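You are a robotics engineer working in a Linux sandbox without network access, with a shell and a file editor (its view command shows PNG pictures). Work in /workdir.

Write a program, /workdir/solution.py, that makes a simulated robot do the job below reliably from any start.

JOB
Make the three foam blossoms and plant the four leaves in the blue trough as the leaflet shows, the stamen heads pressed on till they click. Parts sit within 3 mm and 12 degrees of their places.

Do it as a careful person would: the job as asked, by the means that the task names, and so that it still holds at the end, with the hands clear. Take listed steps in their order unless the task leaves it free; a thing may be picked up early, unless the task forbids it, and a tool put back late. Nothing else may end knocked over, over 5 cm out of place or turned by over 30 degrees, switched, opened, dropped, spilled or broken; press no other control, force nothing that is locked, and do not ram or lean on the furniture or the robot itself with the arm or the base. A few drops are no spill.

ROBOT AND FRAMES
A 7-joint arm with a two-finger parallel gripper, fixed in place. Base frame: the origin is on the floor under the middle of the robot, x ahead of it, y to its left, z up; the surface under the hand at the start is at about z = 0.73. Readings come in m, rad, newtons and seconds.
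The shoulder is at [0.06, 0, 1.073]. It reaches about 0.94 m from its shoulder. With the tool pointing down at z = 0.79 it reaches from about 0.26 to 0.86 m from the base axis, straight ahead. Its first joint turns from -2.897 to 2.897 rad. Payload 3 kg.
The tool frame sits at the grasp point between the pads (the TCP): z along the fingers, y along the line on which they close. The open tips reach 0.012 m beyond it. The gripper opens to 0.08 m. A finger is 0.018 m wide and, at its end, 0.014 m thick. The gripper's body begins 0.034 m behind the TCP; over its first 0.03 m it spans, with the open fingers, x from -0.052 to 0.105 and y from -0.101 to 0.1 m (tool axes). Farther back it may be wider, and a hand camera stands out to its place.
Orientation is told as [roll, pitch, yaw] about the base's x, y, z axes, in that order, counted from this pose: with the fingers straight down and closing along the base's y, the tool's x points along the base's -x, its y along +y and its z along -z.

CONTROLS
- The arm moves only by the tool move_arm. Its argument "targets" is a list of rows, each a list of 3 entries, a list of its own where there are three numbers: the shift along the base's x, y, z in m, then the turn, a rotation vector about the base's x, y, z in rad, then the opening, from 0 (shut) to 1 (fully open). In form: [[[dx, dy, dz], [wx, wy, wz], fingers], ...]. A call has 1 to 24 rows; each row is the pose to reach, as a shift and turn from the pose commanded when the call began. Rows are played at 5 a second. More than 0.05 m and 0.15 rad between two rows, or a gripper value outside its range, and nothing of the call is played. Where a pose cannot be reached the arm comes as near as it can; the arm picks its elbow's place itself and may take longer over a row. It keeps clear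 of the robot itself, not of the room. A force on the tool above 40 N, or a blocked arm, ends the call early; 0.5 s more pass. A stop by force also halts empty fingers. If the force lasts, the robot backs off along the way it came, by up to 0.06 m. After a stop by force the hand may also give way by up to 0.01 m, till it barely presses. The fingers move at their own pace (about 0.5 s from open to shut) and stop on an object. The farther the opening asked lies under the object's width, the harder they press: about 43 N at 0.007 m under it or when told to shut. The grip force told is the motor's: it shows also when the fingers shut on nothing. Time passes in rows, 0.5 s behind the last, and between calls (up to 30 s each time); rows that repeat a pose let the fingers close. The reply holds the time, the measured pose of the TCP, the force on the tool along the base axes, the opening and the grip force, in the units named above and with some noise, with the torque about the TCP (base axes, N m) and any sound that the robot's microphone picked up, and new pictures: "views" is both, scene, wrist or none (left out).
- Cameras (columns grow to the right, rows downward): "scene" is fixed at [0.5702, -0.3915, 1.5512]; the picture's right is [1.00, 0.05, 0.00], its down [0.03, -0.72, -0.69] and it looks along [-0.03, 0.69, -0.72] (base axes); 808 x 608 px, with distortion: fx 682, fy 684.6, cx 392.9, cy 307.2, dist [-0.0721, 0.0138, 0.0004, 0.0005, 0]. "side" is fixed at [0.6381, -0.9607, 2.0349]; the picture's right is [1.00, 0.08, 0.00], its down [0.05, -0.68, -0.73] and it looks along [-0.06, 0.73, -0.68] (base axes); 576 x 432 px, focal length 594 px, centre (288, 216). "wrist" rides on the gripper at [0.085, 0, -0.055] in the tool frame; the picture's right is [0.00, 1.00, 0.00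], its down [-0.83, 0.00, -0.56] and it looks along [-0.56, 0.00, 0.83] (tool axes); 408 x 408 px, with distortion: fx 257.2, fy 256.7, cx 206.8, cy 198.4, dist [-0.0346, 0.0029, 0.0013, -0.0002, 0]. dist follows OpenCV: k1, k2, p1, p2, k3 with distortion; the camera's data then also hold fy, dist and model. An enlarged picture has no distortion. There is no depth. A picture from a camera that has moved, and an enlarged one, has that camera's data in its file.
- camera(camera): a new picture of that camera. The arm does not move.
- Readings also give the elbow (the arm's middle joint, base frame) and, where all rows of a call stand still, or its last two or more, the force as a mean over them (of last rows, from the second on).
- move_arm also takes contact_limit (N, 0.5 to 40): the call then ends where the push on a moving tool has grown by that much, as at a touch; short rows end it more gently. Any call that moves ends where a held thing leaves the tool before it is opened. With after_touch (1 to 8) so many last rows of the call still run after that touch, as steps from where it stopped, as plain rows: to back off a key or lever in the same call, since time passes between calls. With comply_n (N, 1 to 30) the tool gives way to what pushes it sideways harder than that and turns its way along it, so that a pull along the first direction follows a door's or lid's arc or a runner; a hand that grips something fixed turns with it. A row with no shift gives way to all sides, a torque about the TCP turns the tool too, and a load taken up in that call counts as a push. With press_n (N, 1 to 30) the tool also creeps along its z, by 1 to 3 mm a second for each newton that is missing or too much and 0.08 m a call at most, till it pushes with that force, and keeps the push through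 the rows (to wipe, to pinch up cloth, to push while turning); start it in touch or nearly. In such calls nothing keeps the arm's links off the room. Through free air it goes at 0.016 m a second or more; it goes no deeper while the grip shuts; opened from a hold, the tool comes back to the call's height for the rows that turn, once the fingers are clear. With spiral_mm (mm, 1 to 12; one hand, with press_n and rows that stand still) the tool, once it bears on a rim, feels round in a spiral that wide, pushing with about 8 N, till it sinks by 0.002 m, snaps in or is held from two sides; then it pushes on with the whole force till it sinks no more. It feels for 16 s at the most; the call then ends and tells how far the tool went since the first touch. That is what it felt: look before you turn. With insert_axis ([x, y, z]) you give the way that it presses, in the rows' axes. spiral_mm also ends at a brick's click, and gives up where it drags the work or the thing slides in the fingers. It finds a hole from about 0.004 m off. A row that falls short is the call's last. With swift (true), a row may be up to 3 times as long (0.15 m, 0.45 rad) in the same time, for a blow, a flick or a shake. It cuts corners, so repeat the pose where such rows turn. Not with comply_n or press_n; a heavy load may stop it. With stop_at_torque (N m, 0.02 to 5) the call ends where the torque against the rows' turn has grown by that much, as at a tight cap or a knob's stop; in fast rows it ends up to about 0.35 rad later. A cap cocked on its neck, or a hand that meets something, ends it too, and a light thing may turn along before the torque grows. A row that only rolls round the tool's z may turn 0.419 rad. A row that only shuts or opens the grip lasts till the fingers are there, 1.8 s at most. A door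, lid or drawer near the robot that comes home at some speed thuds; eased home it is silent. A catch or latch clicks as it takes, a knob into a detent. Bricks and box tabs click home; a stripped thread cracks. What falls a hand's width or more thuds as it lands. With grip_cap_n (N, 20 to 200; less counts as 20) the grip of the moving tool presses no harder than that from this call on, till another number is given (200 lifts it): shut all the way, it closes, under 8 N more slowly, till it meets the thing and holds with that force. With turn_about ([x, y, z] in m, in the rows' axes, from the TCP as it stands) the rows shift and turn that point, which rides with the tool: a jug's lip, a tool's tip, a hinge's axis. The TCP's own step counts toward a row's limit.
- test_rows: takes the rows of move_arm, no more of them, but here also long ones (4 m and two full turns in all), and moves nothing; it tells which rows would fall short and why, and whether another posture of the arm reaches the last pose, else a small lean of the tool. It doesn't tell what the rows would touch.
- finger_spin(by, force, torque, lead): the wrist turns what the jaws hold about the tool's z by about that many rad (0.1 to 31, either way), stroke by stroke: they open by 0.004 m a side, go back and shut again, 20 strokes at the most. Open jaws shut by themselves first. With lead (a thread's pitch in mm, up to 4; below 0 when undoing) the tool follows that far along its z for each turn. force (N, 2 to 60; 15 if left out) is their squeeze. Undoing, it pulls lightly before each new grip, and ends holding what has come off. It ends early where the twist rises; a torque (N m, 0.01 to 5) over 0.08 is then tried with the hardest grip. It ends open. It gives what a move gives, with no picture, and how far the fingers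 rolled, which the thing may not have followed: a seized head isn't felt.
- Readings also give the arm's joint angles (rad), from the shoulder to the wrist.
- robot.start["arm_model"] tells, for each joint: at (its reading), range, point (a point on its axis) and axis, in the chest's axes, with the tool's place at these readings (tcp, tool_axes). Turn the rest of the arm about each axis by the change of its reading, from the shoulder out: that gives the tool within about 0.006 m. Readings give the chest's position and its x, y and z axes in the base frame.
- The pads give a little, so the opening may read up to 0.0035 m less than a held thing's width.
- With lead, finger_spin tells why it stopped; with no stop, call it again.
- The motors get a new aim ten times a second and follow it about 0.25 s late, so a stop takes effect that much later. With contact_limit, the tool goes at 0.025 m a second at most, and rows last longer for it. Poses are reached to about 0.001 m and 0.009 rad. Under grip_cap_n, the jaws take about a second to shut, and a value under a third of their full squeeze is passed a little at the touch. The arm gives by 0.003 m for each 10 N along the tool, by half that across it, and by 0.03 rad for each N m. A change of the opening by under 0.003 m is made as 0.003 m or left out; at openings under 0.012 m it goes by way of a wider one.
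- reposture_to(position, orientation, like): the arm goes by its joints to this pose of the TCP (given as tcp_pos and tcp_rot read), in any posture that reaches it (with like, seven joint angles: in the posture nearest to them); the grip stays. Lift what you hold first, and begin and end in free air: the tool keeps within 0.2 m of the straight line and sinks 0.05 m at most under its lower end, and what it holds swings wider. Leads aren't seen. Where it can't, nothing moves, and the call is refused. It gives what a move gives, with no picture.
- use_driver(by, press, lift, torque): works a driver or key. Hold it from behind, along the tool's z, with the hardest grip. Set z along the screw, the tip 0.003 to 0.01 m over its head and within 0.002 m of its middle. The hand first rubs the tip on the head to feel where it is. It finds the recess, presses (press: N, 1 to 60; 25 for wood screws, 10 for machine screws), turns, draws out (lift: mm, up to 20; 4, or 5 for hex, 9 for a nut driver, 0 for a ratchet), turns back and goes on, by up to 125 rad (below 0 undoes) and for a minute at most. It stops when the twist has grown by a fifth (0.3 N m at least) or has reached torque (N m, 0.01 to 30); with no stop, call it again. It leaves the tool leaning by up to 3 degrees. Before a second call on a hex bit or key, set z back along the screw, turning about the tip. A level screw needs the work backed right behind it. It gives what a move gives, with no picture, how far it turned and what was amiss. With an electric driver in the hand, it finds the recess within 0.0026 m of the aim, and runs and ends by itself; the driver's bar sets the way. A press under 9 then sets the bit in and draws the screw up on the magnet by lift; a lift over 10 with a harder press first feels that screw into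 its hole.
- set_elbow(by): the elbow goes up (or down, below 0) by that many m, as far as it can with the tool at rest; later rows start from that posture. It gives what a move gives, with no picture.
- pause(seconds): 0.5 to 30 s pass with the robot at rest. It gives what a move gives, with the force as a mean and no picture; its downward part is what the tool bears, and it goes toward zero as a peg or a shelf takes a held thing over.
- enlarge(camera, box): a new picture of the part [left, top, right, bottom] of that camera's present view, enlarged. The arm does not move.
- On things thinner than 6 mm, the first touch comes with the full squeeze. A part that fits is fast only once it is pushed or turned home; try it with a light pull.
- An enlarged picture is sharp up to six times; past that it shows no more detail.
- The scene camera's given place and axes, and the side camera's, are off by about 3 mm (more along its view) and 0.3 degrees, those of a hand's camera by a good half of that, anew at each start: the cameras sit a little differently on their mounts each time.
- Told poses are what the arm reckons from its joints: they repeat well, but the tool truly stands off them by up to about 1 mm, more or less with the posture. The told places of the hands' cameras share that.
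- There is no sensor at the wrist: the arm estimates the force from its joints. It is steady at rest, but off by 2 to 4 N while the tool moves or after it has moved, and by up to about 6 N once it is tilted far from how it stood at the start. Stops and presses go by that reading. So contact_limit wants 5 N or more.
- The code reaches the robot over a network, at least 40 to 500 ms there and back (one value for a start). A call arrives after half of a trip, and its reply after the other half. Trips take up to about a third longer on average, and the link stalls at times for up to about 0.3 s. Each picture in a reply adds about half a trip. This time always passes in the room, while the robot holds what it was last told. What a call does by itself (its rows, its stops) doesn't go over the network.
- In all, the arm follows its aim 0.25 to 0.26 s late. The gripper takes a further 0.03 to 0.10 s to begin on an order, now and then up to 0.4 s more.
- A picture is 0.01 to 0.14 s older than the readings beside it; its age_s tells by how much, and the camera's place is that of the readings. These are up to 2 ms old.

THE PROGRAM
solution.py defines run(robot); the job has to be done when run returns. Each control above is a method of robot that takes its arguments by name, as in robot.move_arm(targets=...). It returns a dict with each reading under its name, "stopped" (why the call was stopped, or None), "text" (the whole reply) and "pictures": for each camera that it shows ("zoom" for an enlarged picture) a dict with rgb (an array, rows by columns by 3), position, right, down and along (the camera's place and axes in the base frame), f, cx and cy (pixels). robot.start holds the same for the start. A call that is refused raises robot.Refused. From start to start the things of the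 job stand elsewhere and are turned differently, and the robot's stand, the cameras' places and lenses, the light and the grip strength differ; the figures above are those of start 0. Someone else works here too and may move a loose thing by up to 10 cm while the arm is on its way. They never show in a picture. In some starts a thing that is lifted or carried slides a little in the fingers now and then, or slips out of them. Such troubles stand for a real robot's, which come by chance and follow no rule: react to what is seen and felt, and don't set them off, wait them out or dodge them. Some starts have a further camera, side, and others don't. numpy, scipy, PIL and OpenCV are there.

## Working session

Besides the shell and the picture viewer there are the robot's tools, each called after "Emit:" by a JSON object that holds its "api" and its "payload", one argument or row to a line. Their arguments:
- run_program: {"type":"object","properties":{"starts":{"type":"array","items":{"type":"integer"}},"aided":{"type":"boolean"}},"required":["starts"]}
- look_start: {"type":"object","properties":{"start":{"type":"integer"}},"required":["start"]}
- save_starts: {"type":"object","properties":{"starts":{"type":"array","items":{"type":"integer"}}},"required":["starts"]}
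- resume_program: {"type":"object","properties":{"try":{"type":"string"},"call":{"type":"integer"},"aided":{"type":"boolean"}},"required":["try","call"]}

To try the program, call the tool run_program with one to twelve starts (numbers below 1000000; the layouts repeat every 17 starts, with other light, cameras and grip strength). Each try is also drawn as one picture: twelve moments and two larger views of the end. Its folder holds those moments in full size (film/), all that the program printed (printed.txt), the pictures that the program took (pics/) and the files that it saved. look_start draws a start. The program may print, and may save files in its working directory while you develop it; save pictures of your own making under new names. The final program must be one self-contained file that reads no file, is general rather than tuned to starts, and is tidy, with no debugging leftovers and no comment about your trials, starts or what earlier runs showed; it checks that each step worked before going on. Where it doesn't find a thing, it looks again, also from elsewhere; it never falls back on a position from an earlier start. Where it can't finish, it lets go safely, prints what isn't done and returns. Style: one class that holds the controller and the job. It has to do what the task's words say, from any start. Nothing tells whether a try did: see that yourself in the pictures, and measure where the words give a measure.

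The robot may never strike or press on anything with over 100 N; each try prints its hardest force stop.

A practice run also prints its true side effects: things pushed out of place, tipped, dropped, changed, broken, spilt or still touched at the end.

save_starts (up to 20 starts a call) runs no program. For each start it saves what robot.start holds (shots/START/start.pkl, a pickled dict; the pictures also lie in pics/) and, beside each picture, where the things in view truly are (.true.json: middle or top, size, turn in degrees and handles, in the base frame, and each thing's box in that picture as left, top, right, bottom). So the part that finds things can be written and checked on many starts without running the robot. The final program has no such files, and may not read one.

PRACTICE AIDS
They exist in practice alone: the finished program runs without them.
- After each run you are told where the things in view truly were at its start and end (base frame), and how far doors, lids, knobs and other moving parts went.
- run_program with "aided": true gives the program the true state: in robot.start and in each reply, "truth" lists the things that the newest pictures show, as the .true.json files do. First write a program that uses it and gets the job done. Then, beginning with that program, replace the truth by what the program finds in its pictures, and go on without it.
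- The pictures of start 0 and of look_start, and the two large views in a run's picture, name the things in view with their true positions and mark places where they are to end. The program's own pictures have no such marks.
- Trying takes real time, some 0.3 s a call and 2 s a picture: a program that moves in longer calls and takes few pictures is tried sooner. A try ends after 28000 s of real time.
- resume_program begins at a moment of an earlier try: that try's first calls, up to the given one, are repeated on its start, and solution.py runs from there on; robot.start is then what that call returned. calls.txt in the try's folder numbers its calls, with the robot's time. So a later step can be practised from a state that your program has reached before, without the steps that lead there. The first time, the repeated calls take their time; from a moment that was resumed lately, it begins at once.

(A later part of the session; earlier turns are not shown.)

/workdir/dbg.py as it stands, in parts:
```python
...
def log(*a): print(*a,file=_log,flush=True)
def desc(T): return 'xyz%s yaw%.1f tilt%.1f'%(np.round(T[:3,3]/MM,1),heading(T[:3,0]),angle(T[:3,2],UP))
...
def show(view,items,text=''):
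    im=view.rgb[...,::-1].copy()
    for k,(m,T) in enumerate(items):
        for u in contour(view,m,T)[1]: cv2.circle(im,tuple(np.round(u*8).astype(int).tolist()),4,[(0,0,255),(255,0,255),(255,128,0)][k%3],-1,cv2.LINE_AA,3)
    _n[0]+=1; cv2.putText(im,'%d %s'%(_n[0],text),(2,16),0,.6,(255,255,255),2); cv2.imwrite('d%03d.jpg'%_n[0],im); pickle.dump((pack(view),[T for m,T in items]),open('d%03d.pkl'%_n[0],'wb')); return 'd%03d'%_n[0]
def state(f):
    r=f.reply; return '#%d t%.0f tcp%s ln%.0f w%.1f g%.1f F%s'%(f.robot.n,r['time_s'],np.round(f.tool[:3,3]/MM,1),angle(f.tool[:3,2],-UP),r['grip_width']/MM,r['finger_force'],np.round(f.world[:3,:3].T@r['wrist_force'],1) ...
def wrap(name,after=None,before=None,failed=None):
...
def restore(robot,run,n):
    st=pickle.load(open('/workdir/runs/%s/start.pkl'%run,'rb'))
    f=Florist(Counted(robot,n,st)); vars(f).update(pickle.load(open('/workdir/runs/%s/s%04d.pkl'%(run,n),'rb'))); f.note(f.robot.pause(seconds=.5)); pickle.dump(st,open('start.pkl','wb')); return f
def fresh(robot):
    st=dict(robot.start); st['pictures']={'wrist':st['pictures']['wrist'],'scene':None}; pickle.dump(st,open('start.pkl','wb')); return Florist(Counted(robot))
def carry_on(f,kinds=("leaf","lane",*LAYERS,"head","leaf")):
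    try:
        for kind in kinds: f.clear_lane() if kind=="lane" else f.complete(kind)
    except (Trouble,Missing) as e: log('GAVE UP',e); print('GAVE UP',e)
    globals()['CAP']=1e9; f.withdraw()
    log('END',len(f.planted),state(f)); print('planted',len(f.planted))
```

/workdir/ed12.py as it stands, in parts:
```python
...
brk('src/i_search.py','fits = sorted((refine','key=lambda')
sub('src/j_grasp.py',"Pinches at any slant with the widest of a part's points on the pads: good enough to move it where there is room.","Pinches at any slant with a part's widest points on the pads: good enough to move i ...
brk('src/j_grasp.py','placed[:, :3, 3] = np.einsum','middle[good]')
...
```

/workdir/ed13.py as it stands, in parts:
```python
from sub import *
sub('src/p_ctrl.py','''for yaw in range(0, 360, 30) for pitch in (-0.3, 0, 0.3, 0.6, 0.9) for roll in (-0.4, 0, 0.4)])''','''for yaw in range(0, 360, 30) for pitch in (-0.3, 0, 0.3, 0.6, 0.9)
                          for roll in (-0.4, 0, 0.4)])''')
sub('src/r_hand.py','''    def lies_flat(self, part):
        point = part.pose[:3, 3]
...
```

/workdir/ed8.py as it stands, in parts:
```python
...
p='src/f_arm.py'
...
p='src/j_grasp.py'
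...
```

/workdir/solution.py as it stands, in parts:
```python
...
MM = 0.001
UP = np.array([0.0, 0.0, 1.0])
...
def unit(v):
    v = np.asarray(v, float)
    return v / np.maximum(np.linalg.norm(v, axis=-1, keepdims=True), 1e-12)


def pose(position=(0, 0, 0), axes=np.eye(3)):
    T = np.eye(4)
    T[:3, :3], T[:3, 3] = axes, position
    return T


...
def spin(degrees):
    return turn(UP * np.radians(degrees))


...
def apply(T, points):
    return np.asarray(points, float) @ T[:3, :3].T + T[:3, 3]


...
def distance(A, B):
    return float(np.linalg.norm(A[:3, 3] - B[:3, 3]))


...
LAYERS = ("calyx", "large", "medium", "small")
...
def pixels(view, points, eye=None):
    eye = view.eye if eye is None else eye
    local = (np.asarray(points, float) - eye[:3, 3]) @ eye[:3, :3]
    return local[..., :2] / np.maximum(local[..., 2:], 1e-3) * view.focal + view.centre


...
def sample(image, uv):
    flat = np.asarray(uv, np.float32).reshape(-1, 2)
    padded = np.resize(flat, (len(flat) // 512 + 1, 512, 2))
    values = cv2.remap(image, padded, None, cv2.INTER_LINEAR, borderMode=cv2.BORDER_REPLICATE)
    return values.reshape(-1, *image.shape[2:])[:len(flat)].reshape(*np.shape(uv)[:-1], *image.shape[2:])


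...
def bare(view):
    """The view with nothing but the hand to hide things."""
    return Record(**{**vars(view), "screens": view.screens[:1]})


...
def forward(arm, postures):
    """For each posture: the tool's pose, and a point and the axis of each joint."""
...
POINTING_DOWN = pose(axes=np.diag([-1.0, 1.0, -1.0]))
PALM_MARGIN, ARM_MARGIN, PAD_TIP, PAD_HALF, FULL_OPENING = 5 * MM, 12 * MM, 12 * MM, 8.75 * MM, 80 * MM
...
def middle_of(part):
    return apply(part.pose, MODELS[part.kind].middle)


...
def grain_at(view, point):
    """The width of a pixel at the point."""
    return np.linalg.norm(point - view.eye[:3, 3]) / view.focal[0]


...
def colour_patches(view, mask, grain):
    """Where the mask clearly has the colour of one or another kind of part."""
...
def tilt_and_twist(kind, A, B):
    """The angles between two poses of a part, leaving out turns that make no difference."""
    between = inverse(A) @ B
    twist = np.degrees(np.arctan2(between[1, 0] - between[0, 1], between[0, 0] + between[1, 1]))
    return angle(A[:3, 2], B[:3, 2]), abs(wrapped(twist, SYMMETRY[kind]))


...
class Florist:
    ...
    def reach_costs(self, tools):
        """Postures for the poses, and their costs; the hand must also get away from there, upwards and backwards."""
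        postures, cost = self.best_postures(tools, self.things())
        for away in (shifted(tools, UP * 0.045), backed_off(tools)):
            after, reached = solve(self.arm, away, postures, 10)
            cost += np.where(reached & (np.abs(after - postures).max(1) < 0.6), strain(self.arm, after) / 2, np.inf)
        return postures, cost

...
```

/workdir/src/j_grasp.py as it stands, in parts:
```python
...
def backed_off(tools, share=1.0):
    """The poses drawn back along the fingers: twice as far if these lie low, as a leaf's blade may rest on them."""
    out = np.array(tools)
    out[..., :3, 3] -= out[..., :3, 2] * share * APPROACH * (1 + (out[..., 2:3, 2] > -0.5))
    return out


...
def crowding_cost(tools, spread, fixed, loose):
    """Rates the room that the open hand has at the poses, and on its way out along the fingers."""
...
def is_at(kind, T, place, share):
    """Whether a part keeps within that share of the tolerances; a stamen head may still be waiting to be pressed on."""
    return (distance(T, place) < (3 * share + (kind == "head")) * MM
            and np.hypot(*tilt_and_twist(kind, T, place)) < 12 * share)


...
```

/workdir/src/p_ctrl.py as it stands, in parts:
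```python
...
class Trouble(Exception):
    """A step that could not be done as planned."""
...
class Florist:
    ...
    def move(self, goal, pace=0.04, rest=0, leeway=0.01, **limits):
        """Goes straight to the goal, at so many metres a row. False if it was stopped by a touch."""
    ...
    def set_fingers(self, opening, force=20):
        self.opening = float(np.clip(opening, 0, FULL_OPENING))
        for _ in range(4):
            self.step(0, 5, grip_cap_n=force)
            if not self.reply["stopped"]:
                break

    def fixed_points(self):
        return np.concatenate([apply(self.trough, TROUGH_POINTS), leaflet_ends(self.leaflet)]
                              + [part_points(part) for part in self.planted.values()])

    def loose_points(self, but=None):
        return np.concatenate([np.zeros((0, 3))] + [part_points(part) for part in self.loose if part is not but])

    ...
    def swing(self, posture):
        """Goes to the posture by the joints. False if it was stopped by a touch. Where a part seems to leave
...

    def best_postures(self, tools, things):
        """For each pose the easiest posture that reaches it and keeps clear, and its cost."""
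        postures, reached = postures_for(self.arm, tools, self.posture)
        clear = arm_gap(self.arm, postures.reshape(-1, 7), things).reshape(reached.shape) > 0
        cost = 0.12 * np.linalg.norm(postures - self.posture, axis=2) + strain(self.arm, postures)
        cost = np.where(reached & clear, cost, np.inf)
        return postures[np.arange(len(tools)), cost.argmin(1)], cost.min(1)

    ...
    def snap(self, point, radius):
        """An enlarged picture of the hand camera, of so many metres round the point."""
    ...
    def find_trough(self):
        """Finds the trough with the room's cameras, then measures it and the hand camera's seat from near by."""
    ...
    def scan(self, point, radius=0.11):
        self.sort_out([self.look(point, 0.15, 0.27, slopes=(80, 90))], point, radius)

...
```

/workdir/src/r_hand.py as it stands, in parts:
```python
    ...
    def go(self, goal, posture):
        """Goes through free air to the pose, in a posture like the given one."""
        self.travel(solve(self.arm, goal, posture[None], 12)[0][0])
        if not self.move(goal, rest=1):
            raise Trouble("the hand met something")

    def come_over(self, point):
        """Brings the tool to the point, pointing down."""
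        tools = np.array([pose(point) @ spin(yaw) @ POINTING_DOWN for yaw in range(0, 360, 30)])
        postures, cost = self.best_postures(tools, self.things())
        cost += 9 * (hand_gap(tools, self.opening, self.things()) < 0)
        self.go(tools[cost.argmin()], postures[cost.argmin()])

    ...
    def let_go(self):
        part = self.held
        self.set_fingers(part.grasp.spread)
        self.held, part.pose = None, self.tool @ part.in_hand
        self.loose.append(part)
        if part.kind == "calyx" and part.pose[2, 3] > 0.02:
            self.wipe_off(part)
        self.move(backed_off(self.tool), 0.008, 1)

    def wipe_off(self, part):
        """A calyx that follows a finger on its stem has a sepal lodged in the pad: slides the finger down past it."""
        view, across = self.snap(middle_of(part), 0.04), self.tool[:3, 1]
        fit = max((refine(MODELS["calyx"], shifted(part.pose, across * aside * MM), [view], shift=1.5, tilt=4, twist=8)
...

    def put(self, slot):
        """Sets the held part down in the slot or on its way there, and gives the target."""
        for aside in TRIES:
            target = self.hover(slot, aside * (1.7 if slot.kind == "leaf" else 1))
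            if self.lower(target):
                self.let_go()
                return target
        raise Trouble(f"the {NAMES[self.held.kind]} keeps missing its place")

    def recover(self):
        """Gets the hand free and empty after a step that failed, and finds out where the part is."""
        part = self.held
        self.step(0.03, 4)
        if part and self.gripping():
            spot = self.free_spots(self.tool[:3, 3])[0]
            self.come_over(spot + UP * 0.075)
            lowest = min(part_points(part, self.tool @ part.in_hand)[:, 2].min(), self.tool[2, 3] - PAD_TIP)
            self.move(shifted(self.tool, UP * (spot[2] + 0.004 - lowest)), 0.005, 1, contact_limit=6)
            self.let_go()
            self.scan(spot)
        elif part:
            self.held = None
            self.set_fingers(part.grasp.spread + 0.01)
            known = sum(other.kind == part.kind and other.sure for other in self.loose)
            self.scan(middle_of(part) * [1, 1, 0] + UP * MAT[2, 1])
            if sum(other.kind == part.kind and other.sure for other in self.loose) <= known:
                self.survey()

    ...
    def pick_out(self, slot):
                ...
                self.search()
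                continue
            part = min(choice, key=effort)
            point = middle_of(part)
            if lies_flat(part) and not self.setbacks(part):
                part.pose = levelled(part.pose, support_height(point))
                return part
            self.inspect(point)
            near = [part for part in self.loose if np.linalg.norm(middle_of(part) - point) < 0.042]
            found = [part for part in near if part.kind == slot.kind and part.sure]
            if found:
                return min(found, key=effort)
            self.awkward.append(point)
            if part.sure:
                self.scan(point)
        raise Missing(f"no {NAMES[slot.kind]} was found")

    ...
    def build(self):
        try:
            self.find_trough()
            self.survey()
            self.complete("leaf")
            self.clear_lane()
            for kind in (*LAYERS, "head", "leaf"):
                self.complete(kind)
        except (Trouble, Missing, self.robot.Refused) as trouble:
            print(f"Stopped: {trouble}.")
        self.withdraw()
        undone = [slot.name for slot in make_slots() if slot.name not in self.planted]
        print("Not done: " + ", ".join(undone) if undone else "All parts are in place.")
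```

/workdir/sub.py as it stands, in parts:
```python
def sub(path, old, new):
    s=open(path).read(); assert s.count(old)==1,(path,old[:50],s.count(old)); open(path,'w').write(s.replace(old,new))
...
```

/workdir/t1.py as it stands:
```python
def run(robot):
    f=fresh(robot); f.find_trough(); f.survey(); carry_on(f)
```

View /tmp/m.png

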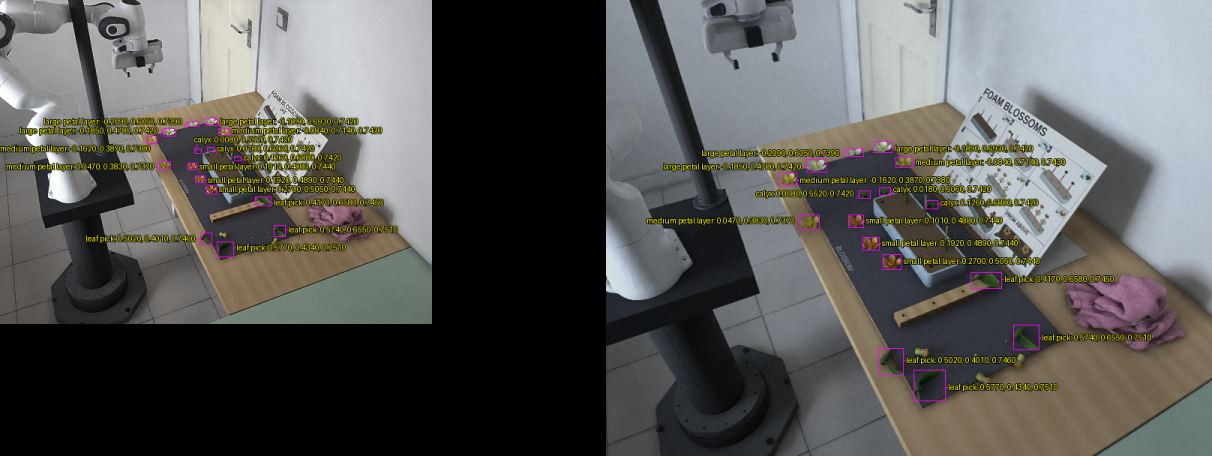

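```bash
cd /workdir; cp -r src src_044; cat > ed14.py <<'E'
from sub import *
sub('src/j_grasp.py','''    """Whether a part keeps within that share of the tolerances; a stamen head may still be waiting to be pressed on."""
    return (distance(T, place) < (3 * share + (kind == "head")) * MM
            and np.hypot(*tilt_and_twist(kind, T, place)) < 12 * share)
''','''    """Whether a part keeps within that share of the tolerances. A stamen head may still be waiting to be pressed on,
    which may turn the layers under it by a few degrees more."""
    return (distance(T, place) < (3 * share + (kind == "head")) * MM
            and np.hypot(*tilt_and_twist(kind, T, place)) < (12 - 3.3 * (kind in LAYERS)) * share)
''')
sub('src/r_hand.py','''if np.linalg.norm(middle_of(part) - point) < 0.042]''','''if np.linalg.norm((middle_of(part) - point)[:2]) < 0.042]''')
sub('src/r_hand.py','''            self.wipe_off(part)
        self.move(backed_off(self.tool), 0.008, 1)
''','''            self.wipe_off(part)
        self.move(backed_off(self.tool), 0.008, 1)
        if part.kind == "calyx" and self.clinging() and self.shed():
            part.sure = False
            raise Trouble("the calyx stuck to a finger")
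''')
sub('src/r_hand.py','''    def put(self, slot):
''','''    def clinging(self):
        """The side, 1 or -1 along the tool's y, on whose pad something green hangs; 0 if both pads are bare."""
        view, shares = self.snap(apply(self.tool, UP * 0.008), 0.04), {0: 0.6}
        green = colour_patches(view, True, grain_at(view, self.tool[:3, 3]))["green"].astype(np.float32)
        for side in (1, -1):
            spots = [(x * MM, side * (self.opening / 2 - y * MM), 0.008) for x in range(-5, 6) for y in range(8, 20)]
            shares[side] = sample(green, pixels(view, apply(self.tool, spots))).mean()
        return max(shares, key=shares.get)

    def shed(self):
        """Strips off a calyx that hangs on a pad, by lowering that finger beside the rack; whether there was one."""
        self.come_over(RACK.mean(1) + [0, -0.05, 0.1])
        self.set_fingers(0.054)
        for count in range(5):
            side = self.clinging()
            if not side:
                return count > 0
            beside = pose([0, side * (np.ptp(RACK[0]) / 2 + 3 * MM - self.opening / 2), -PAD_TIP - 2 * MM])
            tools = np.array([pose([RACK[0].mean(), y, MAT[2, 1]]) @ spin(yaw) @ POINTING_DOWN @ beside
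                              for y in np.arange(*RACK[1] + [0.015, -0.015], 0.01) for yaw in (-90, 90)])
            postures, cost = self.reach_costs(tools)
            cost += crowding_cost(tools, np.full(len(tools), self.opening), self.fixed_points(), self.loose_points())
            if np.isinf(cost.min()):
                break
            self.go(backed_off(tools[cost.argmin()]), postures[cost.argmin()])
            self.move(tools[cost.argmin()], 0.002, 2, contact_limit=15)
            self.move(self.tool @ pose([0, side * 0.008, 0]), 0.002, 1)
            self.move(backed_off(self.tool, 1.5), 0.005, 1)
            self.scan(tools[cost.argmin(), :3, 3])
        raise Trouble("a calyx does not come off its finger")

    def put(self, slot):
''')
sub('src/r_hand.py','''            known = sum(other.kind == part.kind and other.sure for other in self.loose)
            self.scan(''','''            known = sum(other.kind == part.kind and other.sure for other in self.loose)
            if part.kind == "calyx" and self.clinging():
                self.shed()
            self.scan(''')
sub('src/p_ctrl.py','''    def best_postures(self, tools, things):
''','''    def unhook(self):
        """Where the forearm starts out round the mast: swings it clear, stretches it up and brings it to the front."""
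        elbow, wrist = forward(self.arm, self.posture[None])[1][0, 3:5]
        forearm, to_mast = unit((wrist - elbow) * [1, 1, 0]), self.arm.mast - elbow
        if forearm @ to_mast < 0 or np.cross(forearm, to_mast)[2] > 0.08:
            return
        corners = np.tile(self.posture, (6, 1))
        corners[1:, 2] += 0.6
        corners[2:, 3] = 0.9
        corners[3:, [1, 3]] = 0, 0.7
        corners[4:, [0, 2]] = 0.5, 0
        corners[5] = 0.5, -0.2, 0, 2.2, 0, 1, 0.5
        for first, last in zip(corners, corners[1:]):
            for posture in np.linspace(first, last, int(np.abs(last - first).max() / 0.5) + 2)[1:]:
                with suppress(self.robot.Refused):
                    self.swing(posture)

    def best_postures(self, tools, things):
''')
sub('src/r_hand.py','''            self.find_trough()
''','''            self.unhook()
            self.find_trough()
''')
E
python3 ed14.py; cat >> dbg.py <<'E'
wrap('clinging',lambda f,r,t: log('  CLINGS',r,show(_last['view'],[],'clings'),state(f)) if r else 0)
wrap('shed',lambda f,r,t: log('  shed',r,state(f)))
E
sed -i 's/f=fresh(robot); f.find_trough()/f=fresh(robot); f.unhook(); f.find_trough()/' t1.py
cat > t2.py <<'E'
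def run(robot):
    f=fresh(robot)
    wrap('swing',lambda f,r,t,q: log('swing',r,np.round(q,2),np.round(f.posture,2),np.round(f.reply['tcp_pos'],2)) if f.robot.n<40 else 0)
    f.unhook(); log('unhooked',f.robot.n); f.find_trough(); log('found',desc(f.world),np.round(f.zeros*1e3,1))
E
sh b.sh t2.py; python3 -c "import ast;ast.parse(open('solution.py').read())"
```

```text
(no output)
```

Emit:
{"api": "run_program", "payload": {
  "starts": [83,1783,1919,1885]
}}

```text
start 83: the program ran to its end; ended at 104 s after 80 calls; force stops 0; side effects: none; picture: runs/047_start83/film.png
truly, at the start (base frame, m): calyx middle [0.018, 0.606, 0.742], turned 171.0 degrees; large petal layer middle [-0.185, 0.478, 0.742], turned -163.0 degrees; medium petal layer middle [-0.162, 0.387, 0.738], turned 57.0 degrees; small petal layer middle [0.101, 0.488, 0.744], turned 59.0 degrees; calyx middle [0.008, 0.552, 0.742], turned 25.0 degrees; large petal layer middle [-0.209, 0.605, 0.739], turned -167.0 degrees; medium petal layer middle [0.047, 0.383, 0.737], turned -39.0 degrees; small petal layer middle [0.192, 0.489, 0.744], turned 47.0 degrees; calyx middle [0.126, 0.688, 0.742], turned -11.0 degrees; large petal layer middle [-0.189, 0.693, 0.742], turned 70.0 degrees; medium petal layer middle [-0.084, 0.714, 0.743], turned -106.0 degrees; small petal layer middle [0.27, 0.505, 0.744], turned 6.0 degrees; leaf pick middle [0.577, 0.434, 0.751], turned 71.0 degrees; leaf pick middle [0.502, 0.401, 0.746], turned 29.0 degrees; leaf pick middle [0.417, 0.658, 0.745], turned 40.0 degrees; leaf pick middle [0.574, 0.655, 0.751], turned 20.0 degrees
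truly, at the end (base frame, m): calyx middle [0.018, 0.606, 0.742], turned 171.0 degrees; large petal layer middle [-0.185, 0.478, 0.742], turned -163.0 degrees; medium petal layer middle [-0.162, 0.387, 0.738], turned 57.0 degrees; small petal layer middle [0.101, 0.488, 0.744], turned 59.0 degrees; calyx middle [0.008, 0.552, 0.742], turned 25.0 degrees; large petal layer middle [-0.209, 0.605, 0.739], turned -167.0 degrees; medium petal layer middle [0.047, 0.383, 0.737], turned -39.0 degrees; small petal layer middle [0.192, 0.489, 0.744], turned 47.0 degrees; calyx middle [0.126, 0.688, 0.742], turned -11.0 degrees; large petal layer middle [-0.189, 0.693, 0.742], turned 70.0 degrees; medium petal layer middle [-0.084, 0.714, 0.743], turned -106.0 degrees; small petal layer middle [0.27, 0.505, 0.744], turned 6.0 degrees; leaf pick middle [0.577, 0.434, 0.751], turned 71.0 degrees; leaf pick middle [0.502, 0.401, 0.746], turned 29.0 degrees; leaf pick middle [0.417, 0.658, 0.745], turned 40.0 degrees; leaf pick middle [0.574, 0.655, 0.751], turned 20.0 degrees

start 1783: the program ran to its end; ended at 77 s after 64 calls; force stops 0; side effects: none; picture: runs/047_start1783/film.png
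truly, at the start (base frame, m): calyx middle [0.017, 0.606, 0.742], turned 171.0 degrees; large petal layer middle [-0.185, 0.478, 0.742], turned -163.0 degrees; medium petal layer middle [-0.162, 0.387, 0.738], turned 57.0 degrees; small petal layer middle [0.1, 0.488, 0.744], turned 59.0 degrees; calyx middle [0.007, 0.552, 0.742], turned 25.0 degrees; large petal layer middle [-0.209, 0.605, 0.739], turned -167.0 degrees; medium petal layer middle [0.047, 0.383, 0.737], turned -39.0 degrees; small petal layer middle [0.192, 0.489, 0.744], turned 47.0 degrees; calyx middle [0.126, 0.688, 0.742], turned -11.0 degrees; large petal layer middle [-0.19, 0.693, 0.742], turned 70.0 degrees; medium petal layer middle [-0.084, 0.714, 0.743], turned -106.0 degrees; small petal layer middle [0.27, 0.505, 0.744], turned 6.0 degrees; leaf pick middle [0.576, 0.434, 0.751], turned 71.0 degrees; leaf pick middle [0.502, 0.401, 0.746], turned 29.0 degrees; leaf pick middle [0.417, 0.658, 0.745], turned 40.0 degrees; leaf pick middle [0.573, 0.656, 0.751], turned 20.0 degrees
truly, at the end (base frame, m): calyx middle [0.017, 0.606, 0.742], turned 171.0 degrees; large petal layer middle [-0.185, 0.478, 0.742], turned -163.0 degrees; medium petal layer middle [-0.162, 0.387, 0.738], turned 57.0 degrees; small petal layer middle [0.1, 0.488, 0.744], turned 59.0 degrees; calyx middle [0.007, 0.552, 0.742], turned 25.0 degrees; large petal layer middle [-0.209, 0.605, 0.739], turned -167.0 degrees; medium petal layer middle [0.047, 0.383, 0.737], turned -39.0 degrees; small petal layer middle [0.192, 0.489, 0.744], turned 47.0 degrees; large petal layer middle [-0.19, 0.693, 0.742], turned 70.0 degrees; medium petal layer middle [-0.084, 0.714, 0.743], turned -106.0 degrees; small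 petal layer middle [0.27, 0.505, 0.744], turned 6.0 degrees; leaf pick middle [0.576, 0.434, 0.751], turned 71.0 degrees; leaf pick middle [0.502, 0.401, 0.746], turned 29.0 degrees; leaf pick middle [0.417, 0.658, 0.745], turned 40.0 degrees; leaf pick middle [0.573, 0.656, 0.751], turned 20.0 degrees; stamen head middle [0.604, 0.609, 0.74], turned 34.0 degrees

start 1919: the program ran to its end; ended at 93 s after 64 calls; force stops 0; side effects: none; picture: runs/047_start1919/film.png
truly, at the start (base frame, m): calyx middle [0.018, 0.606, 0.742], turned 171.0 degrees; large petal layer middle [-0.185, 0.478, 0.742], turned -163.0 degrees; medium petal layer middle [-0.162, 0.387, 0.738], turned 57.0 degrees; small petal layer middle [0.101, 0.488, 0.744], turned 59.0 degrees; calyx middle [0.008, 0.552, 0.742], turned 25.0 degrees; large petal layer middle [-0.209, 0.605, 0.739], turned -167.0 degrees; medium petal layer middle [0.047, 0.383, 0.737], turned -39.0 degrees; small petal layer middle [0.192, 0.489, 0.744], turned 47.0 degrees; calyx middle [0.126, 0.688, 0.742], turned -11.0 degrees; large petal layer middle [-0.189, 0.693, 0.742], turned 70.0 degrees; medium petal layer middle [-0.084, 0.714, 0.743], turned -106.0 degrees; small petal layer middle [0.27, 0.505, 0.744], turned 6.0 degrees; leaf pick middle [0.577, 0.434, 0.751], turned 71.0 degrees; leaf pick middle [0.502, 0.401, 0.746], turned 29.0 degrees; leaf pick middle [0.417, 0.658, 0.745], turned 40.0 degrees; leaf pick middle [0.574, 0.655, 0.751], turned 20.0 degrees
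truly, at the end (base frame, m): calyx middle [0.018, 0.606, 0.742], turned 171.0 degrees; large petal layer middle [-0.185, 0.478, 0.742], turned -163.0 degrees; medium petal layer middle [-0.162, 0.387, 0.738], turned 57.0 degrees; small petal layer middle [0.101, 0.488, 0.744], turned 59.0 degrees; calyx middle [0.008, 0.552, 0.742], turned 25.0 degrees; large petal layer middle [-0.209, 0.605, 0.739], turned -167.0 degrees; medium petal layer middle [0.047, 0.383, 0.737], turned -39.0 degrees; small petal layer middle [0.192, 0.489, 0.744], turned 47.0 degrees; calyx middle [0.126, 0.688, 0.742], turned -11.0 degrees; large petal layer middle [-0.189, 0.693, 0.742], turned 70.0 degrees; medium petal layer middle [-0.084, 0.714, 0.743], turned -106.0 degrees; small petal layer middle [0.27, 0.505, 0.744], turned 6.0 degrees; leaf pick middle [0.577, 0.434, 0.751], turned 71.0 degrees; leaf pick middle [0.502, 0.401, 0.746], turned 29.0 degrees; leaf pick middle [0.417, 0.658, 0.745], turned 40.0 degrees; leaf pick middle [0.574, 0.655, 0.751], turned 20.0 degrees

start 1885: the program ran to its end; ended at 74 s after 64 calls; force stops 0; side effects: none; picture: runs/047_start1885/film.png
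truly, at the start (base frame, m): calyx middle [0.018, 0.606, 0.742], turned 171.0 degrees; large petal layer middle [-0.185, 0.478, 0.742], turned -163.0 degrees; medium petal layer middle [-0.162, 0.387, 0.738], turned 57.0 degrees; small petal layer middle [0.101, 0.488, 0.744], turned 59.0 degrees; calyx middle [0.008, 0.552, 0.742], turned 25.0 degrees; large petal layer middle [-0.209, 0.605, 0.739], turned -167.0 degrees; medium petal layer middle [0.047, 0.383, 0.737], turned -39.0 degrees; small petal layer middle [0.192, 0.489, 0.744], turned 47.0 degrees; calyx middle [0.126, 0.688, 0.742], turned -11.0 degrees; large petal layer middle [-0.189, 0.693, 0.742], turned 70.0 degrees; medium petal layer middle [-0.084, 0.714, 0.743], turned -106.0 degrees; small petal layer middle [0.27, 0.505, 0.744], turned 6.0 degrees; leaf pick middle [0.577, 0.434, 0.751], turned 71.0 degrees; leaf pick middle [0.502, 0.401, 0.746], turned 29.0 degrees; leaf pick middle [0.417, 0.658, 0.745], turned 40.0 degrees; leaf pick middle [0.574, 0.655, 0.751], turned 20.0 degrees
truly, at the end (base frame, m): large petal layer middle [-0.185, 0.478, 0.742], turned -163.0 degrees; medium petal layer middle [-0.162, 0.387, 0.738], turned 57.0 degrees; small petal layer middle [0.101, 0.488, 0.744], turned 59.0 degrees; calyx middle [0.008, 0.552, 0.742], turned 25.0 degrees; large petal layer middle [-0.209, 0.605, 0.739], turned -167.0 degrees; medium petal layer middle [0.047, 0.383, 0.737], turned -39.0 degrees; small petal layer middle [0.192, 0.489, 0.744], turned 47.0 degrees; calyx middle [0.126, 0.688, 0.742], turned -11.0 degrees; large petal layer middle [-0.189, 0.693, 0.742], turned 70.0 degrees; medium petal layer middle [-0.084, 0.714, 0.743], turned -106.0 degrees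; small petal layer middle [0.27, 0.505, 0.744], turned 6.0 degrees; leaf pick middle [0.577, 0.434, 0.751], turned 71.0 degrees; leaf pick middle [0.502, 0.401, 0.746], turned 29.0 degrees; leaf pick middle [0.417, 0.658, 0.745], turned 40.0 degrees; leaf pick middle [0.574, 0.655, 0.751], turned 20.0 degrees; stamen head middle [0.605, 0.609, 0.74], turned 33.0 degrees
```

```bash
cd /workdir; cut -c1-200 runs/047_start83/log.txt | head -28; tail -qn2 runs/047_start1*/log.txt; grep -c REFUSED runs/047*/log.txt
```

```text
swing True [ 0.96 -0.79  1.22  2.41  0.62  1.33  1.54] [ 0.97 -0.78  1.22  2.41  0.61  1.32  1.55] [-0.2   0.31  1.02]
swing True [ 0.96 -0.79  1.52  2.41  0.62  1.33  1.54] [ 0.96 -0.77  1.52  2.41  0.61  1.32  1.55] [-0.25  0.24  0.93]
swing True [ 0.96 -0.79  1.52  2.03  0.62  1.33  1.54] [ 0.96 -0.78  1.53  2.03  0.61  1.33  1.55] [-0.41  0.24  1.04]
swing True [ 0.96 -0.79  1.52  1.66  0.62  1.33  1.54] [ 0.96 -0.78  1.53  1.66  0.61  1.33  1.54] [-0.55  0.18  1.17]
swing True [ 0.96 -0.79  1.52  1.28  0.62  1.33  1.54] [ 0.96 -0.77  1.54  1.28  0.6   1.32  1.55] [-0.63  0.07  1.31]
swing True [ 0.96 -0.79  1.52  0.9   0.62  1.33  1.54] [ 0.96 -0.78  1.54  0.9   0.59  1.32  1.55] [-0.65 -0.08  1.43]
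swing True [ 0.96 -0.39  1.52  0.8   0.62  1.33  1.54] [ 0.93 -0.43  1.48  0.78  0.7   1.36  1.52] [-0.53  0.03  1.63]
swing True [0.96 0.   1.52 0.7  0.62 1.33 1.54] [1.   0.02 1.52 0.7  0.58 1.32 1.55] [-0.37  0.2   1.75]
swing True [0.85 0.   1.14 0.7  0.62 1.33 1.54] [0.73 0.01 1.27 0.7  0.61 1.33 1.54] [-0.22  0.38  1.74]
swing True [0.73 0.   0.76 0.7  0.62 1.33 1.54] [0.5  0.01 1.   0.69 0.61 1.33 1.54] [-0.01  0.47  1.74]
swing True [0.62 0.   0.38 0.7  0.62 1.33 1.54] [ 0.26 -0.    0.74  0.7   0.63  1.33  1.53] [0.23 0.45 1.75]
swing True [0.5  0.   0.   0.7  0.62 1.33 1.54] [ 0.02 -0.01  0.47  0.71  0.63  1.32  1.53] [0.42 0.32 1.74]
swing True [ 0.5  -0.05  0.    1.08  0.47  1.25  1.28] [ 0.41 -0.05  0.09  1.07  0.47  1.25  1.27] [0.51 0.33 1.61]
swing True [ 0.5  -0.1   0.    1.45  0.31  1.16  1.02] [ 0.39 -0.1   0.1   1.45  0.32  1.16  1.01] [0.56 0.33 1.45]
swing True [ 0.5  -0.15  0.    1.83  0.16  1.08  0.76] [ 0.5  -0.15 -0.    1.83  0.16  1.07  0.76] [0.56 0.3  1.28]
swing True [ 0.5 -0.2  0.   2.2  0.   1.   0.5] [ 0.49 -0.2   0.01  2.2   0.    1.    0.49] [0.51 0.25 1.12]
unhooked 16
swing True [ 1.15  0.14  0.29  2.12 -0.05  0.89  0.94] [ 1.13  0.14  0.31  2.12 -0.06  0.88  0.95] [0.14 0.56 0.99]
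swing True [ 1.16  0.19  0.28  2.2  -0.83  0.76  0.46] [ 1.16  0.19  0.28  2.2  -0.82  0.77  0.46] [0.19 0.56 0.95]
swing True [ 1.2   0.24  0.25  2.28 -1.59  0.63 -0.02] [ 1.19  0.24  0.26  2.28 -1.59  0.64 -0.02] [0.18 0.56 0.92]
swing True [ 1.23  0.29  0.22  2.36 -2.36  0.51 -0.5 ] [ 1.21  0.29  0.24  2.37 -2.37  0.51 -0.51] [0.13 0.54 0.87]
swing True [ 1.18  0.17  0.26  2.4  -2.28  0.45 -0.59] [ 1.2   0.17  0.24  2.4  -2.28  0.44 -0.59] [0.13 0.53 0.91]
swing True [ 1.22  0.17  0.19  2.4  -1.48  0.43 -0.43] [ 1.16  0.17  0.26  2.4  -1.49  0.44 -0.42] [0.15 0.53 0.91]
swing True [ 1.26  0.17  0.13  2.39 -0.69  0.43 -0.24] [ 1.17  0.17  0.22  2.38 -0.72  0.44 -0.22] [0.16 0.53 0.91]
swing True [ 1.31  0.18  0.06  2.38  0.08  0.42 -0.04] [ 1.25  0.18  0.11  2.37  0.07  0.42 -0.04] [0.17 0.53 0.91]
swing True [ 1.35  0.19 -0.01  2.37  0.87  0.4   0.15] [1.3  0.19 0.04 2.37 0.85 0.39 0.16] [0.19 0.53 0.91]
swing True [ 1.4   0.19 -0.08  2.36  1.66  0.38  0.33] [ 1.4   0.19 -0.09  2.36  1.65  0.38  0.34] [0.2  0.53 0.91]
swing True [ 1.44  0.2  -0.15  2.35  2.44  0.37  0.51] [ 1.36  0.2  -0.07  2.34  2.46  0.36  0.49] [0.22 0.52 0.91]
leaflet [-202.5892  229.4108]
found xyz[220.  593.8 775.8] yaw-0.1 tilt0.0 [-0.   2.1 -0.  -1.2  0.6  0.2 -0.1]
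leaflet [-202.4543  229.5457]
found xyz[220.5 593.8 776.2] yaw-0.1 tilt0.1 [ 0.  -0.1  0.1 -0.   0.   0.2  0.1]
leaflet [-202.4181  229.5819]
found xyz[220.3 593.8 776. ] yaw-0.1 tilt0.0 [ 0.   0.9  0.3 -0.2 -1.   0.3  0. ]
runs/047_start1783/log.txt:0
runs/047_start1885/log.txt:0
runs/047_start1919/log.txt:0
runs/047_start83/log.txt:0
```

View /workdir/runs/047_start83/film.png

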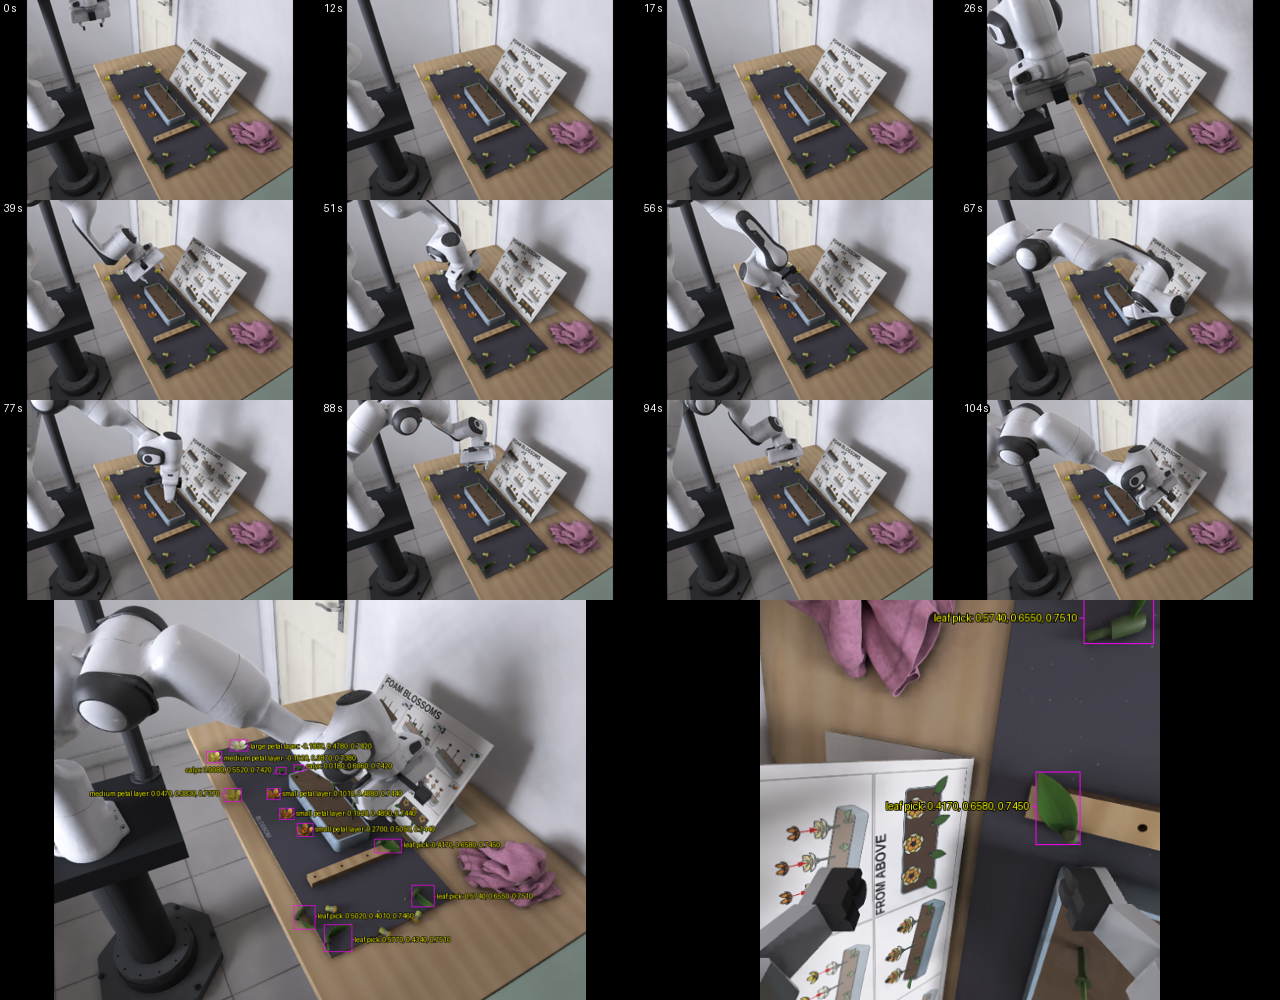

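```bash
cd /workdir; python3 - <<'E'
from sub import *
sub('src/p_ctrl.py','''                with suppress(self.robot.Refused):
                    self.swing(posture)
''','''                with suppress(self.robot.Refused):
                    if not self.swing(posture):
                        raise Trouble("the arm was stopped on its way")
''')
E
cat > t2.py <<'E'
def run(robot):
    f=restore(robot,'044_start82',737)
    f.loose=[p for p in f.loose if p.sure]
    wrap('move',lambda f,r,t,*a,**k: log('   move',r,state(f),show(f.snap(apply(f.tool,UP*.008),.05),[],'mv')) if _last.get('on') else 0)
    _last['on']=1
    log('clinging',f.clinging())
    try: f.shed()
    except Trouble as e: log(e)
    _last['on']=0
    log([(p.kind,np.round(middle_of(p)/MM)) for p in f.loose if p.kind=='calyx'])
    carry_on(f,('calyx',))
E
sh b.sh t2.py
```

```text
(no output)
```

Emit:
{"api": "resume_program", "payload": {
  "try": "044_start82",
  "call": 737
}}

```text
start 82: the program ran to its end; ended at 2120 s after 790 calls; force stops 14, the hardest at 48 N; side effects: none; picture: runs/048_start82/film.png
truly, at the start (base frame, m): calyx middle [0.395, 0.458, 0.742], turned 144.0 degrees; large petal layer middle [0.255, 0.557, 0.742], turned -66.0 degrees; medium petal layer middle [0.314, 0.383, 0.739], turned 44.0 degrees; small petal layer middle [0.403, 0.388, 0.744], turned -27.0 degrees; calyx middle [0.419, 0.541, 0.742], turned -86.0 degrees; large petal layer middle [0.293, 0.647, 0.742], turned -20.0 degrees; medium petal layer middle [0.439, 0.669, 0.743], turned 80.0 degrees; small petal layer middle [0.494, 0.329, 0.744], turned 34.0 degrees; calyx middle [0.652, 0.486, 0.742], turned 152.0 degrees; large petal layer middle [0.343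, 0.728, 0.742], turned 89.0 degrees; medium petal layer middle [0.226, 0.459, 0.738], turned -107.0 degrees; small petal layer middle [0.531, 0.261, 0.744], turned 23.0 degrees; leaf pick middle [0.563, 0.093, 0.745], turned -145.0 degrees; leaf pick middle [0.689, 0.201, 0.758], turned -45.0 degrees; leaf pick middle [0.864, 0.245, 0.751], turned -123.0 degrees; leaf pick middle [0.845, 0.317, 0.741], turned 120.0 degrees
truly, at the end (base frame, m): calyx middle [0.773, 0.197, 0.839], turned -98.0 degrees; large petal layer middle [0.258, 0.554, 0.742], turned -66.0 degrees; medium petal layer middle [0.314, 0.381, 0.739], turned 37.0 degrees; small petal layer middle [0.406, 0.384, 0.744], turned -27.0 degrees; calyx middle [0.713, 0.124, 0.789], turned -128.0 degrees; large petal layer middle [0.295, 0.644, 0.742], turned -20.0 degrees; medium petal layer middle [0.442, 0.665, 0.743], turned 80.0 degrees; small petal layer middle [0.496, 0.325, 0.744], turned 34.0 degrees; calyx middle [0.814, 0.286, 0.826], turned 76.0 degrees; large petal layer middle [0.346, 0.724, 0.742], turned 89.0 degrees; medium petal layer middle [0.226, 0.458, 0.738], turned -110.0 degrees; small petal layer middle [0.533, 0.257, 0.744], turned 23.0 degrees; leaf pick middle [0.689, 0.164, 0.793], turned -121.0 degrees; leaf pick middle [0.791, 0.316, 0.799], turned -60.0 degrees; leaf pick middle [0.741, 0.241, 0.796], turned -95.0 degrees; leaf pick middle [0.661, 0.09, 0.788], turned -101.0 degrees
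GAVE UP the calyx of blossom 2 could not be put in place
planted 5
```

```bash
cd /workdir; cut -c1-200 runs/048_start82/log.txt | head -70
```

```text
  CLINGS -1 d001 #739 t986 tcp[395.5  50.2 143. ] ln34 w54.0 g0.0 F[ 0.  -0.3  0.6]
clinging -1
   move True #741 t989 tcp[199.5 -79.4  58.4] ln0 w54.0 g0.0 F[ 0.4  2.2 -1.5] d002
  CLINGS -1 d003 #744 t991 tcp[199.6 -79.5  58.5] ln0 w54.0 g0.1 F[ 0.2  2.2 -1.5]
   move True #749 t998 tcp[ 209.9 -103.9    9.6] ln0 w54.0 g0.1 F[-1.6  0.5 -0. ] d004
    stop 751 stopped in row 14: the force on the tool changed by as much as was asked; the commanded po
   move False #751 t1001 tcp[ 208.8 -103.7   -8.2] ln0 w54.0 g0.9 F[-1.9  0.6  3. ] d005
   move True #753 t1003 tcp[ 203.2 -104.    -8. ] ln0 w53.7 g0.0 F[1.9 2.9 3.1] d006
   move True #755 t1006 tcp[ 201.9 -104.6   42.3] ln0 w54.0 g0.0 F[-0.6 -1.8 -1.6] d007
 look1 0.3s [ 210. -104.  -26.] small[  71 -134] head[371 -39] leaf?[ 132 -162] ['d008']
  CLINGS -1 d009 #763 t1013 tcp[ 190.2 -138.6  151.1] ln35 w54.0 g0.1 F[-1.  -0.3 -1.1]
   move True #768 t1020 tcp[ 210.  -133.8    9.2] ln0 w54.0 g0.2 F[-1.3  2.2  0.5] d010
    stop 770 stopped in row 15: the force on the tool changed by as much as was asked; the commanded po
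   move False #770 t1024 tcp[ 209.  -133.9   -8.9] ln0 w54.0 g0.3 F[-1.5  0.1  3.1] d011
   move True #772 t1026 tcp[ 203.8 -134.1   -8.8] ln0 w53.7 g0.0 F[2.  0.1 4.4] d012
   move True #774 t1029 tcp[ 201.9 -134.1   41.9] ln0 w54.0 g0.1 F[ 0.8 -0.4 -1. ] d013
 look1 0.2s [ 210. -134.  -26.] small[  71 -134] leaf?[ 131 -192] ['d014']
  CLINGS -1 d015 #780 t1034 tcp[ 189.5 -168.6  150.8] ln34 w54.0 g0.0 F[-0.5  0.6 -0.7]
   move True #783 t1038 tcp[ 210.3 -133.6    9.7] ln0 w54.0 g0.1 F[-2.1  2.3 -0. ] d016
    stop 785 stopped in row 14: the force on the tool changed by as much as was asked; the commanded po
   move False #785 t1042 tcp[ 208.9 -133.9   -9.4] ln1 w54.0 g0.7 F[-2.5  0.2  4.6] d017
   move True #787 t1044 tcp[ 203.8 -134.1   -8.5] ln0 w53.7 g0.0 F[0.6 0.5 2.4] d018
   move True #789 t1048 tcp[ 202.1 -134.2   41.9] ln0 w54.0 g0.1 F[-1.4  2.5 -1.6] d019
 look1 0.2s [ 210. -134.  -26.] small[  71 -134] leaf?[ 132 -192] ['d020']
  CLINGS -1 d021 #795 t1052 tcp[ 189.9 -168.6  150.3] ln34 w54.0 g0.1 F[-0.2  1.9 -2. ]
   move True #798 t1057 tcp[ 210.4 -134.4    9.6] ln0 w54.0 g0.1 F[-0.2  0.4 -0.2] d022
    stop 800 stopped in row 15: the force on the tool changed by as much as was asked; the commanded po
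   move False #800 t1061 tcp[ 209.  -133.3   -9.5] ln1 w54.0 g0.5 F[-1.2 -0.5  3.8] d023
   move True #802 t1063 tcp[ 203.6 -133.5   -8.8] ln0 w53.7 g0.0 F[1.  1.1 5.2] d024
   move True #804 t1066 tcp[ 201.9 -134.4   40.2] ln0 w54.0 g0.1 F[-0.8  0.8 -0.9] d025
 look1 0.2s [ 210. -134.  -26.] small[  71 -134] leaf?[ 133 -193] ['d026']
  CLINGS -1 d027 #810 t1070 tcp[ 189.8 -168.6  150.9] ln34 w54.0 g0.0 F[-0.6  1.8 -0.7]
   move True #813 t1075 tcp[ 210.3 -133.7    9.3] ln0 w54.0 g0.0 F[ 0.1  0.5 -1.1] d028
    stop 815 stopped in row 15: the force on the tool changed by as much as was asked; the commanded po
   move False #815 t1079 tcp[ 209.6 -133.2   -9.9] ln1 w54.0 g0.3 F[-1.7 -2.7  4.6] d029
   move True #817 t1081 tcp[ 203.  -133.4   -8.8] ln0 w53.7 g0.1 F[3.3 1.2 6.6] d030
   move True #819 t1084 tcp[ 202.1 -134.2   40.5] ln0 w54.0 g0.1 F[-0.4  0.5 -0.1] d031
 look1 0.2s [ 210. -134.  -26.] small[  71 -134] leaf?[ 133 -194] ['d032']
  !! shed a calyx does not come off its finger | #824 t1088 tcp[ 190.  -168.4  150.8] ln34 w54.0 g0.0 F[-1.6  0.6 -0.1] 
a calyx does not come off its finger
[('calyx', array([-205.,  -14.,  -33.]))]
== calyx of blossom 2 cpu6 real1117 #824 t1088 tcp[ 190.  -168.4  150.8] ln34 w54.0 g0.0 F[-1.6  0.6 -0.1]
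 plan 0.3s xyz[-206.5  -15.   -40. ] yaw31.1 tilt0.0 -> home xyz[ 0.1 18.7 49.5] yaw73.0 tilt0.0 c0.8 G [-1.6  1.1 15.7] th9 ln9 w33
  grip #835 t1106 tcp[-209.8  -12.6  -19.2] ln9 w31.8 g6.0 F[-3.1  2.3  8.2]
  held moved8.2 [ 1.2  1.5 15.3] xyz[-207.   -14.1   10.6] yaw34.7 tilt10.6 fit0.57 n35 sq0.00 d033 #839 t1110 tcp[-210.7  -12.8   25.6] ln9 w30.5 g0.9 F[-0.1  0.3 -1.3]
  held moved3.0 [ 0.8 -0.1 15.1] xyz[ 0.5 20.7 96.9] yaw-3.0 tilt5.5 fit0.90 n3 sq0.00 d034 #844 t1116 tcp[ -1.3  19.4 111.8] ln8 w30.7 g1.3 F[ 1.6  1.4 -0.3]
  held moved0.8 [ 0.6 -0.4 15. ] xyz[ 1.  19.4 97.1] yaw-0.0 tilt1.7 fit0.98 n2 sq0.00 d035 #849 t1121 tcp[ -1.   19.4 112.1] ln5 w30.7 g0.9 F[ 0.1  1.9 -3.2]
  slack [ 0.   0.1 -0. ] fit0.97
  hover home xyz[ 0.1 18.8 49.5] yaw1.0 tilt0.0
  held moved0.5 [ 0.8 -0.6 14.9] xyz[ 0.4 18.7 84. ] yaw0.7 tilt1.2 fit0.96 n29 sq0.00 d036 #855 t1126 tcp[-2.2 18.7 98.5] ln5 w30.7 g1.3 F[ 1.1  0.6 -0.4]
  lower True #856 t1130 tcp[-1.2 19.3 64.9] ln5 w30.7 g0.9 F[ 0.2  0.4 -0.5]
  wiped fit0.90 n3 sq0.00 d037 #860 t1137 tcp[-0.8 23.8 57.7] ln5 w43.7 g0.1 F[-4.  -6.8  8.1]
  CLINGS -1 d038 #862 t1139 tcp[-1.1 25.5 85.3] ln5 w44.5 g0.1 F[ -1.3   1.8 -10.6]
    SOUND 864 ['heard: thud']
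  shed False #868 t1147 tcp[199.7 -79.8  58.6] ln0 w53.7 g0.0 F[-1.3  0.3 -0.2]
  NO SLACK [ 0.5 -3.2  0. ] fit0.13 n1 sq-0.00 d039
  NO SLACK [ 0.6 -3.1  0.1] fit0.12 n1 sq-0.00 d040
  !! follow_trough the trough was lost from sight | #883 t1160 tcp[-22.4  40.9 124.1] ln28 w53.7 g0.1 F[-0.6 -0.  -1.3] 
  recovered #884 t1172 tcp[-22.4  40.7 154.1] ln28 w53.7 g0.0 F[-2.1  1.  -1.8]
== calyx of blossom 2 cpu20 real1244 #884 t1172 tcp[-22.4  40.7 154.1] ln28 w53.7 g0.0 F[-2.1  1.  -1.8]
 look2 5.1s [ 2. 19. 56.] leaf?[-36  -1] leaf?[ -6 103] ['d041', 'd042']
 look2 6.1s [-36.  -1.  27.] leaf[-54 -48] large?[-47 -15] leaf?[-25  45] leaf?[ -6 103] leaf?[45 -9] ['d043', 'd044']
 look2 3.1s [-25.  45.  21.] leaf?[-62  12] leaf?[ -6 103] ['d045', 'd046']
    stop 917 the force on the tool passed its limit at 40 N (the readings are from after the stop); the
  !! travel the arm was stopped on its way | #917 t1221 tcp[88.6  5.3 93.1] ln40 w53.7 g0.0 F[-0.6  1.3 -0.1] 
  recovered #918 t1222 tcp[ 88.4   5.7 123.5] ln41 w53.7 g0.1 F[ 0.2  1.5 -1. ]
== calyx of blossom 2 cpu36 real1298 #918 t1222 tcp[ 88.4   5.7 123.5] ln41 w53.7 g0.1 F[ 0.2  1.5 -1. ]
    stop 921 the force on the tool passed its limit at 40 N (the readings are from after the stop); the
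  !! travel the arm was stopped on its way | #921 t1226 tcp[88.4  5.2 93.4] ln40 w53.7 g0.1 F[ 1.3  1.6 -1.4] 
  recovered #922 t1227 tcp[ 88.6   5.4 123.9] ln41 w53.7 g0.1 F[-1.7  1.6 -1. ]
```

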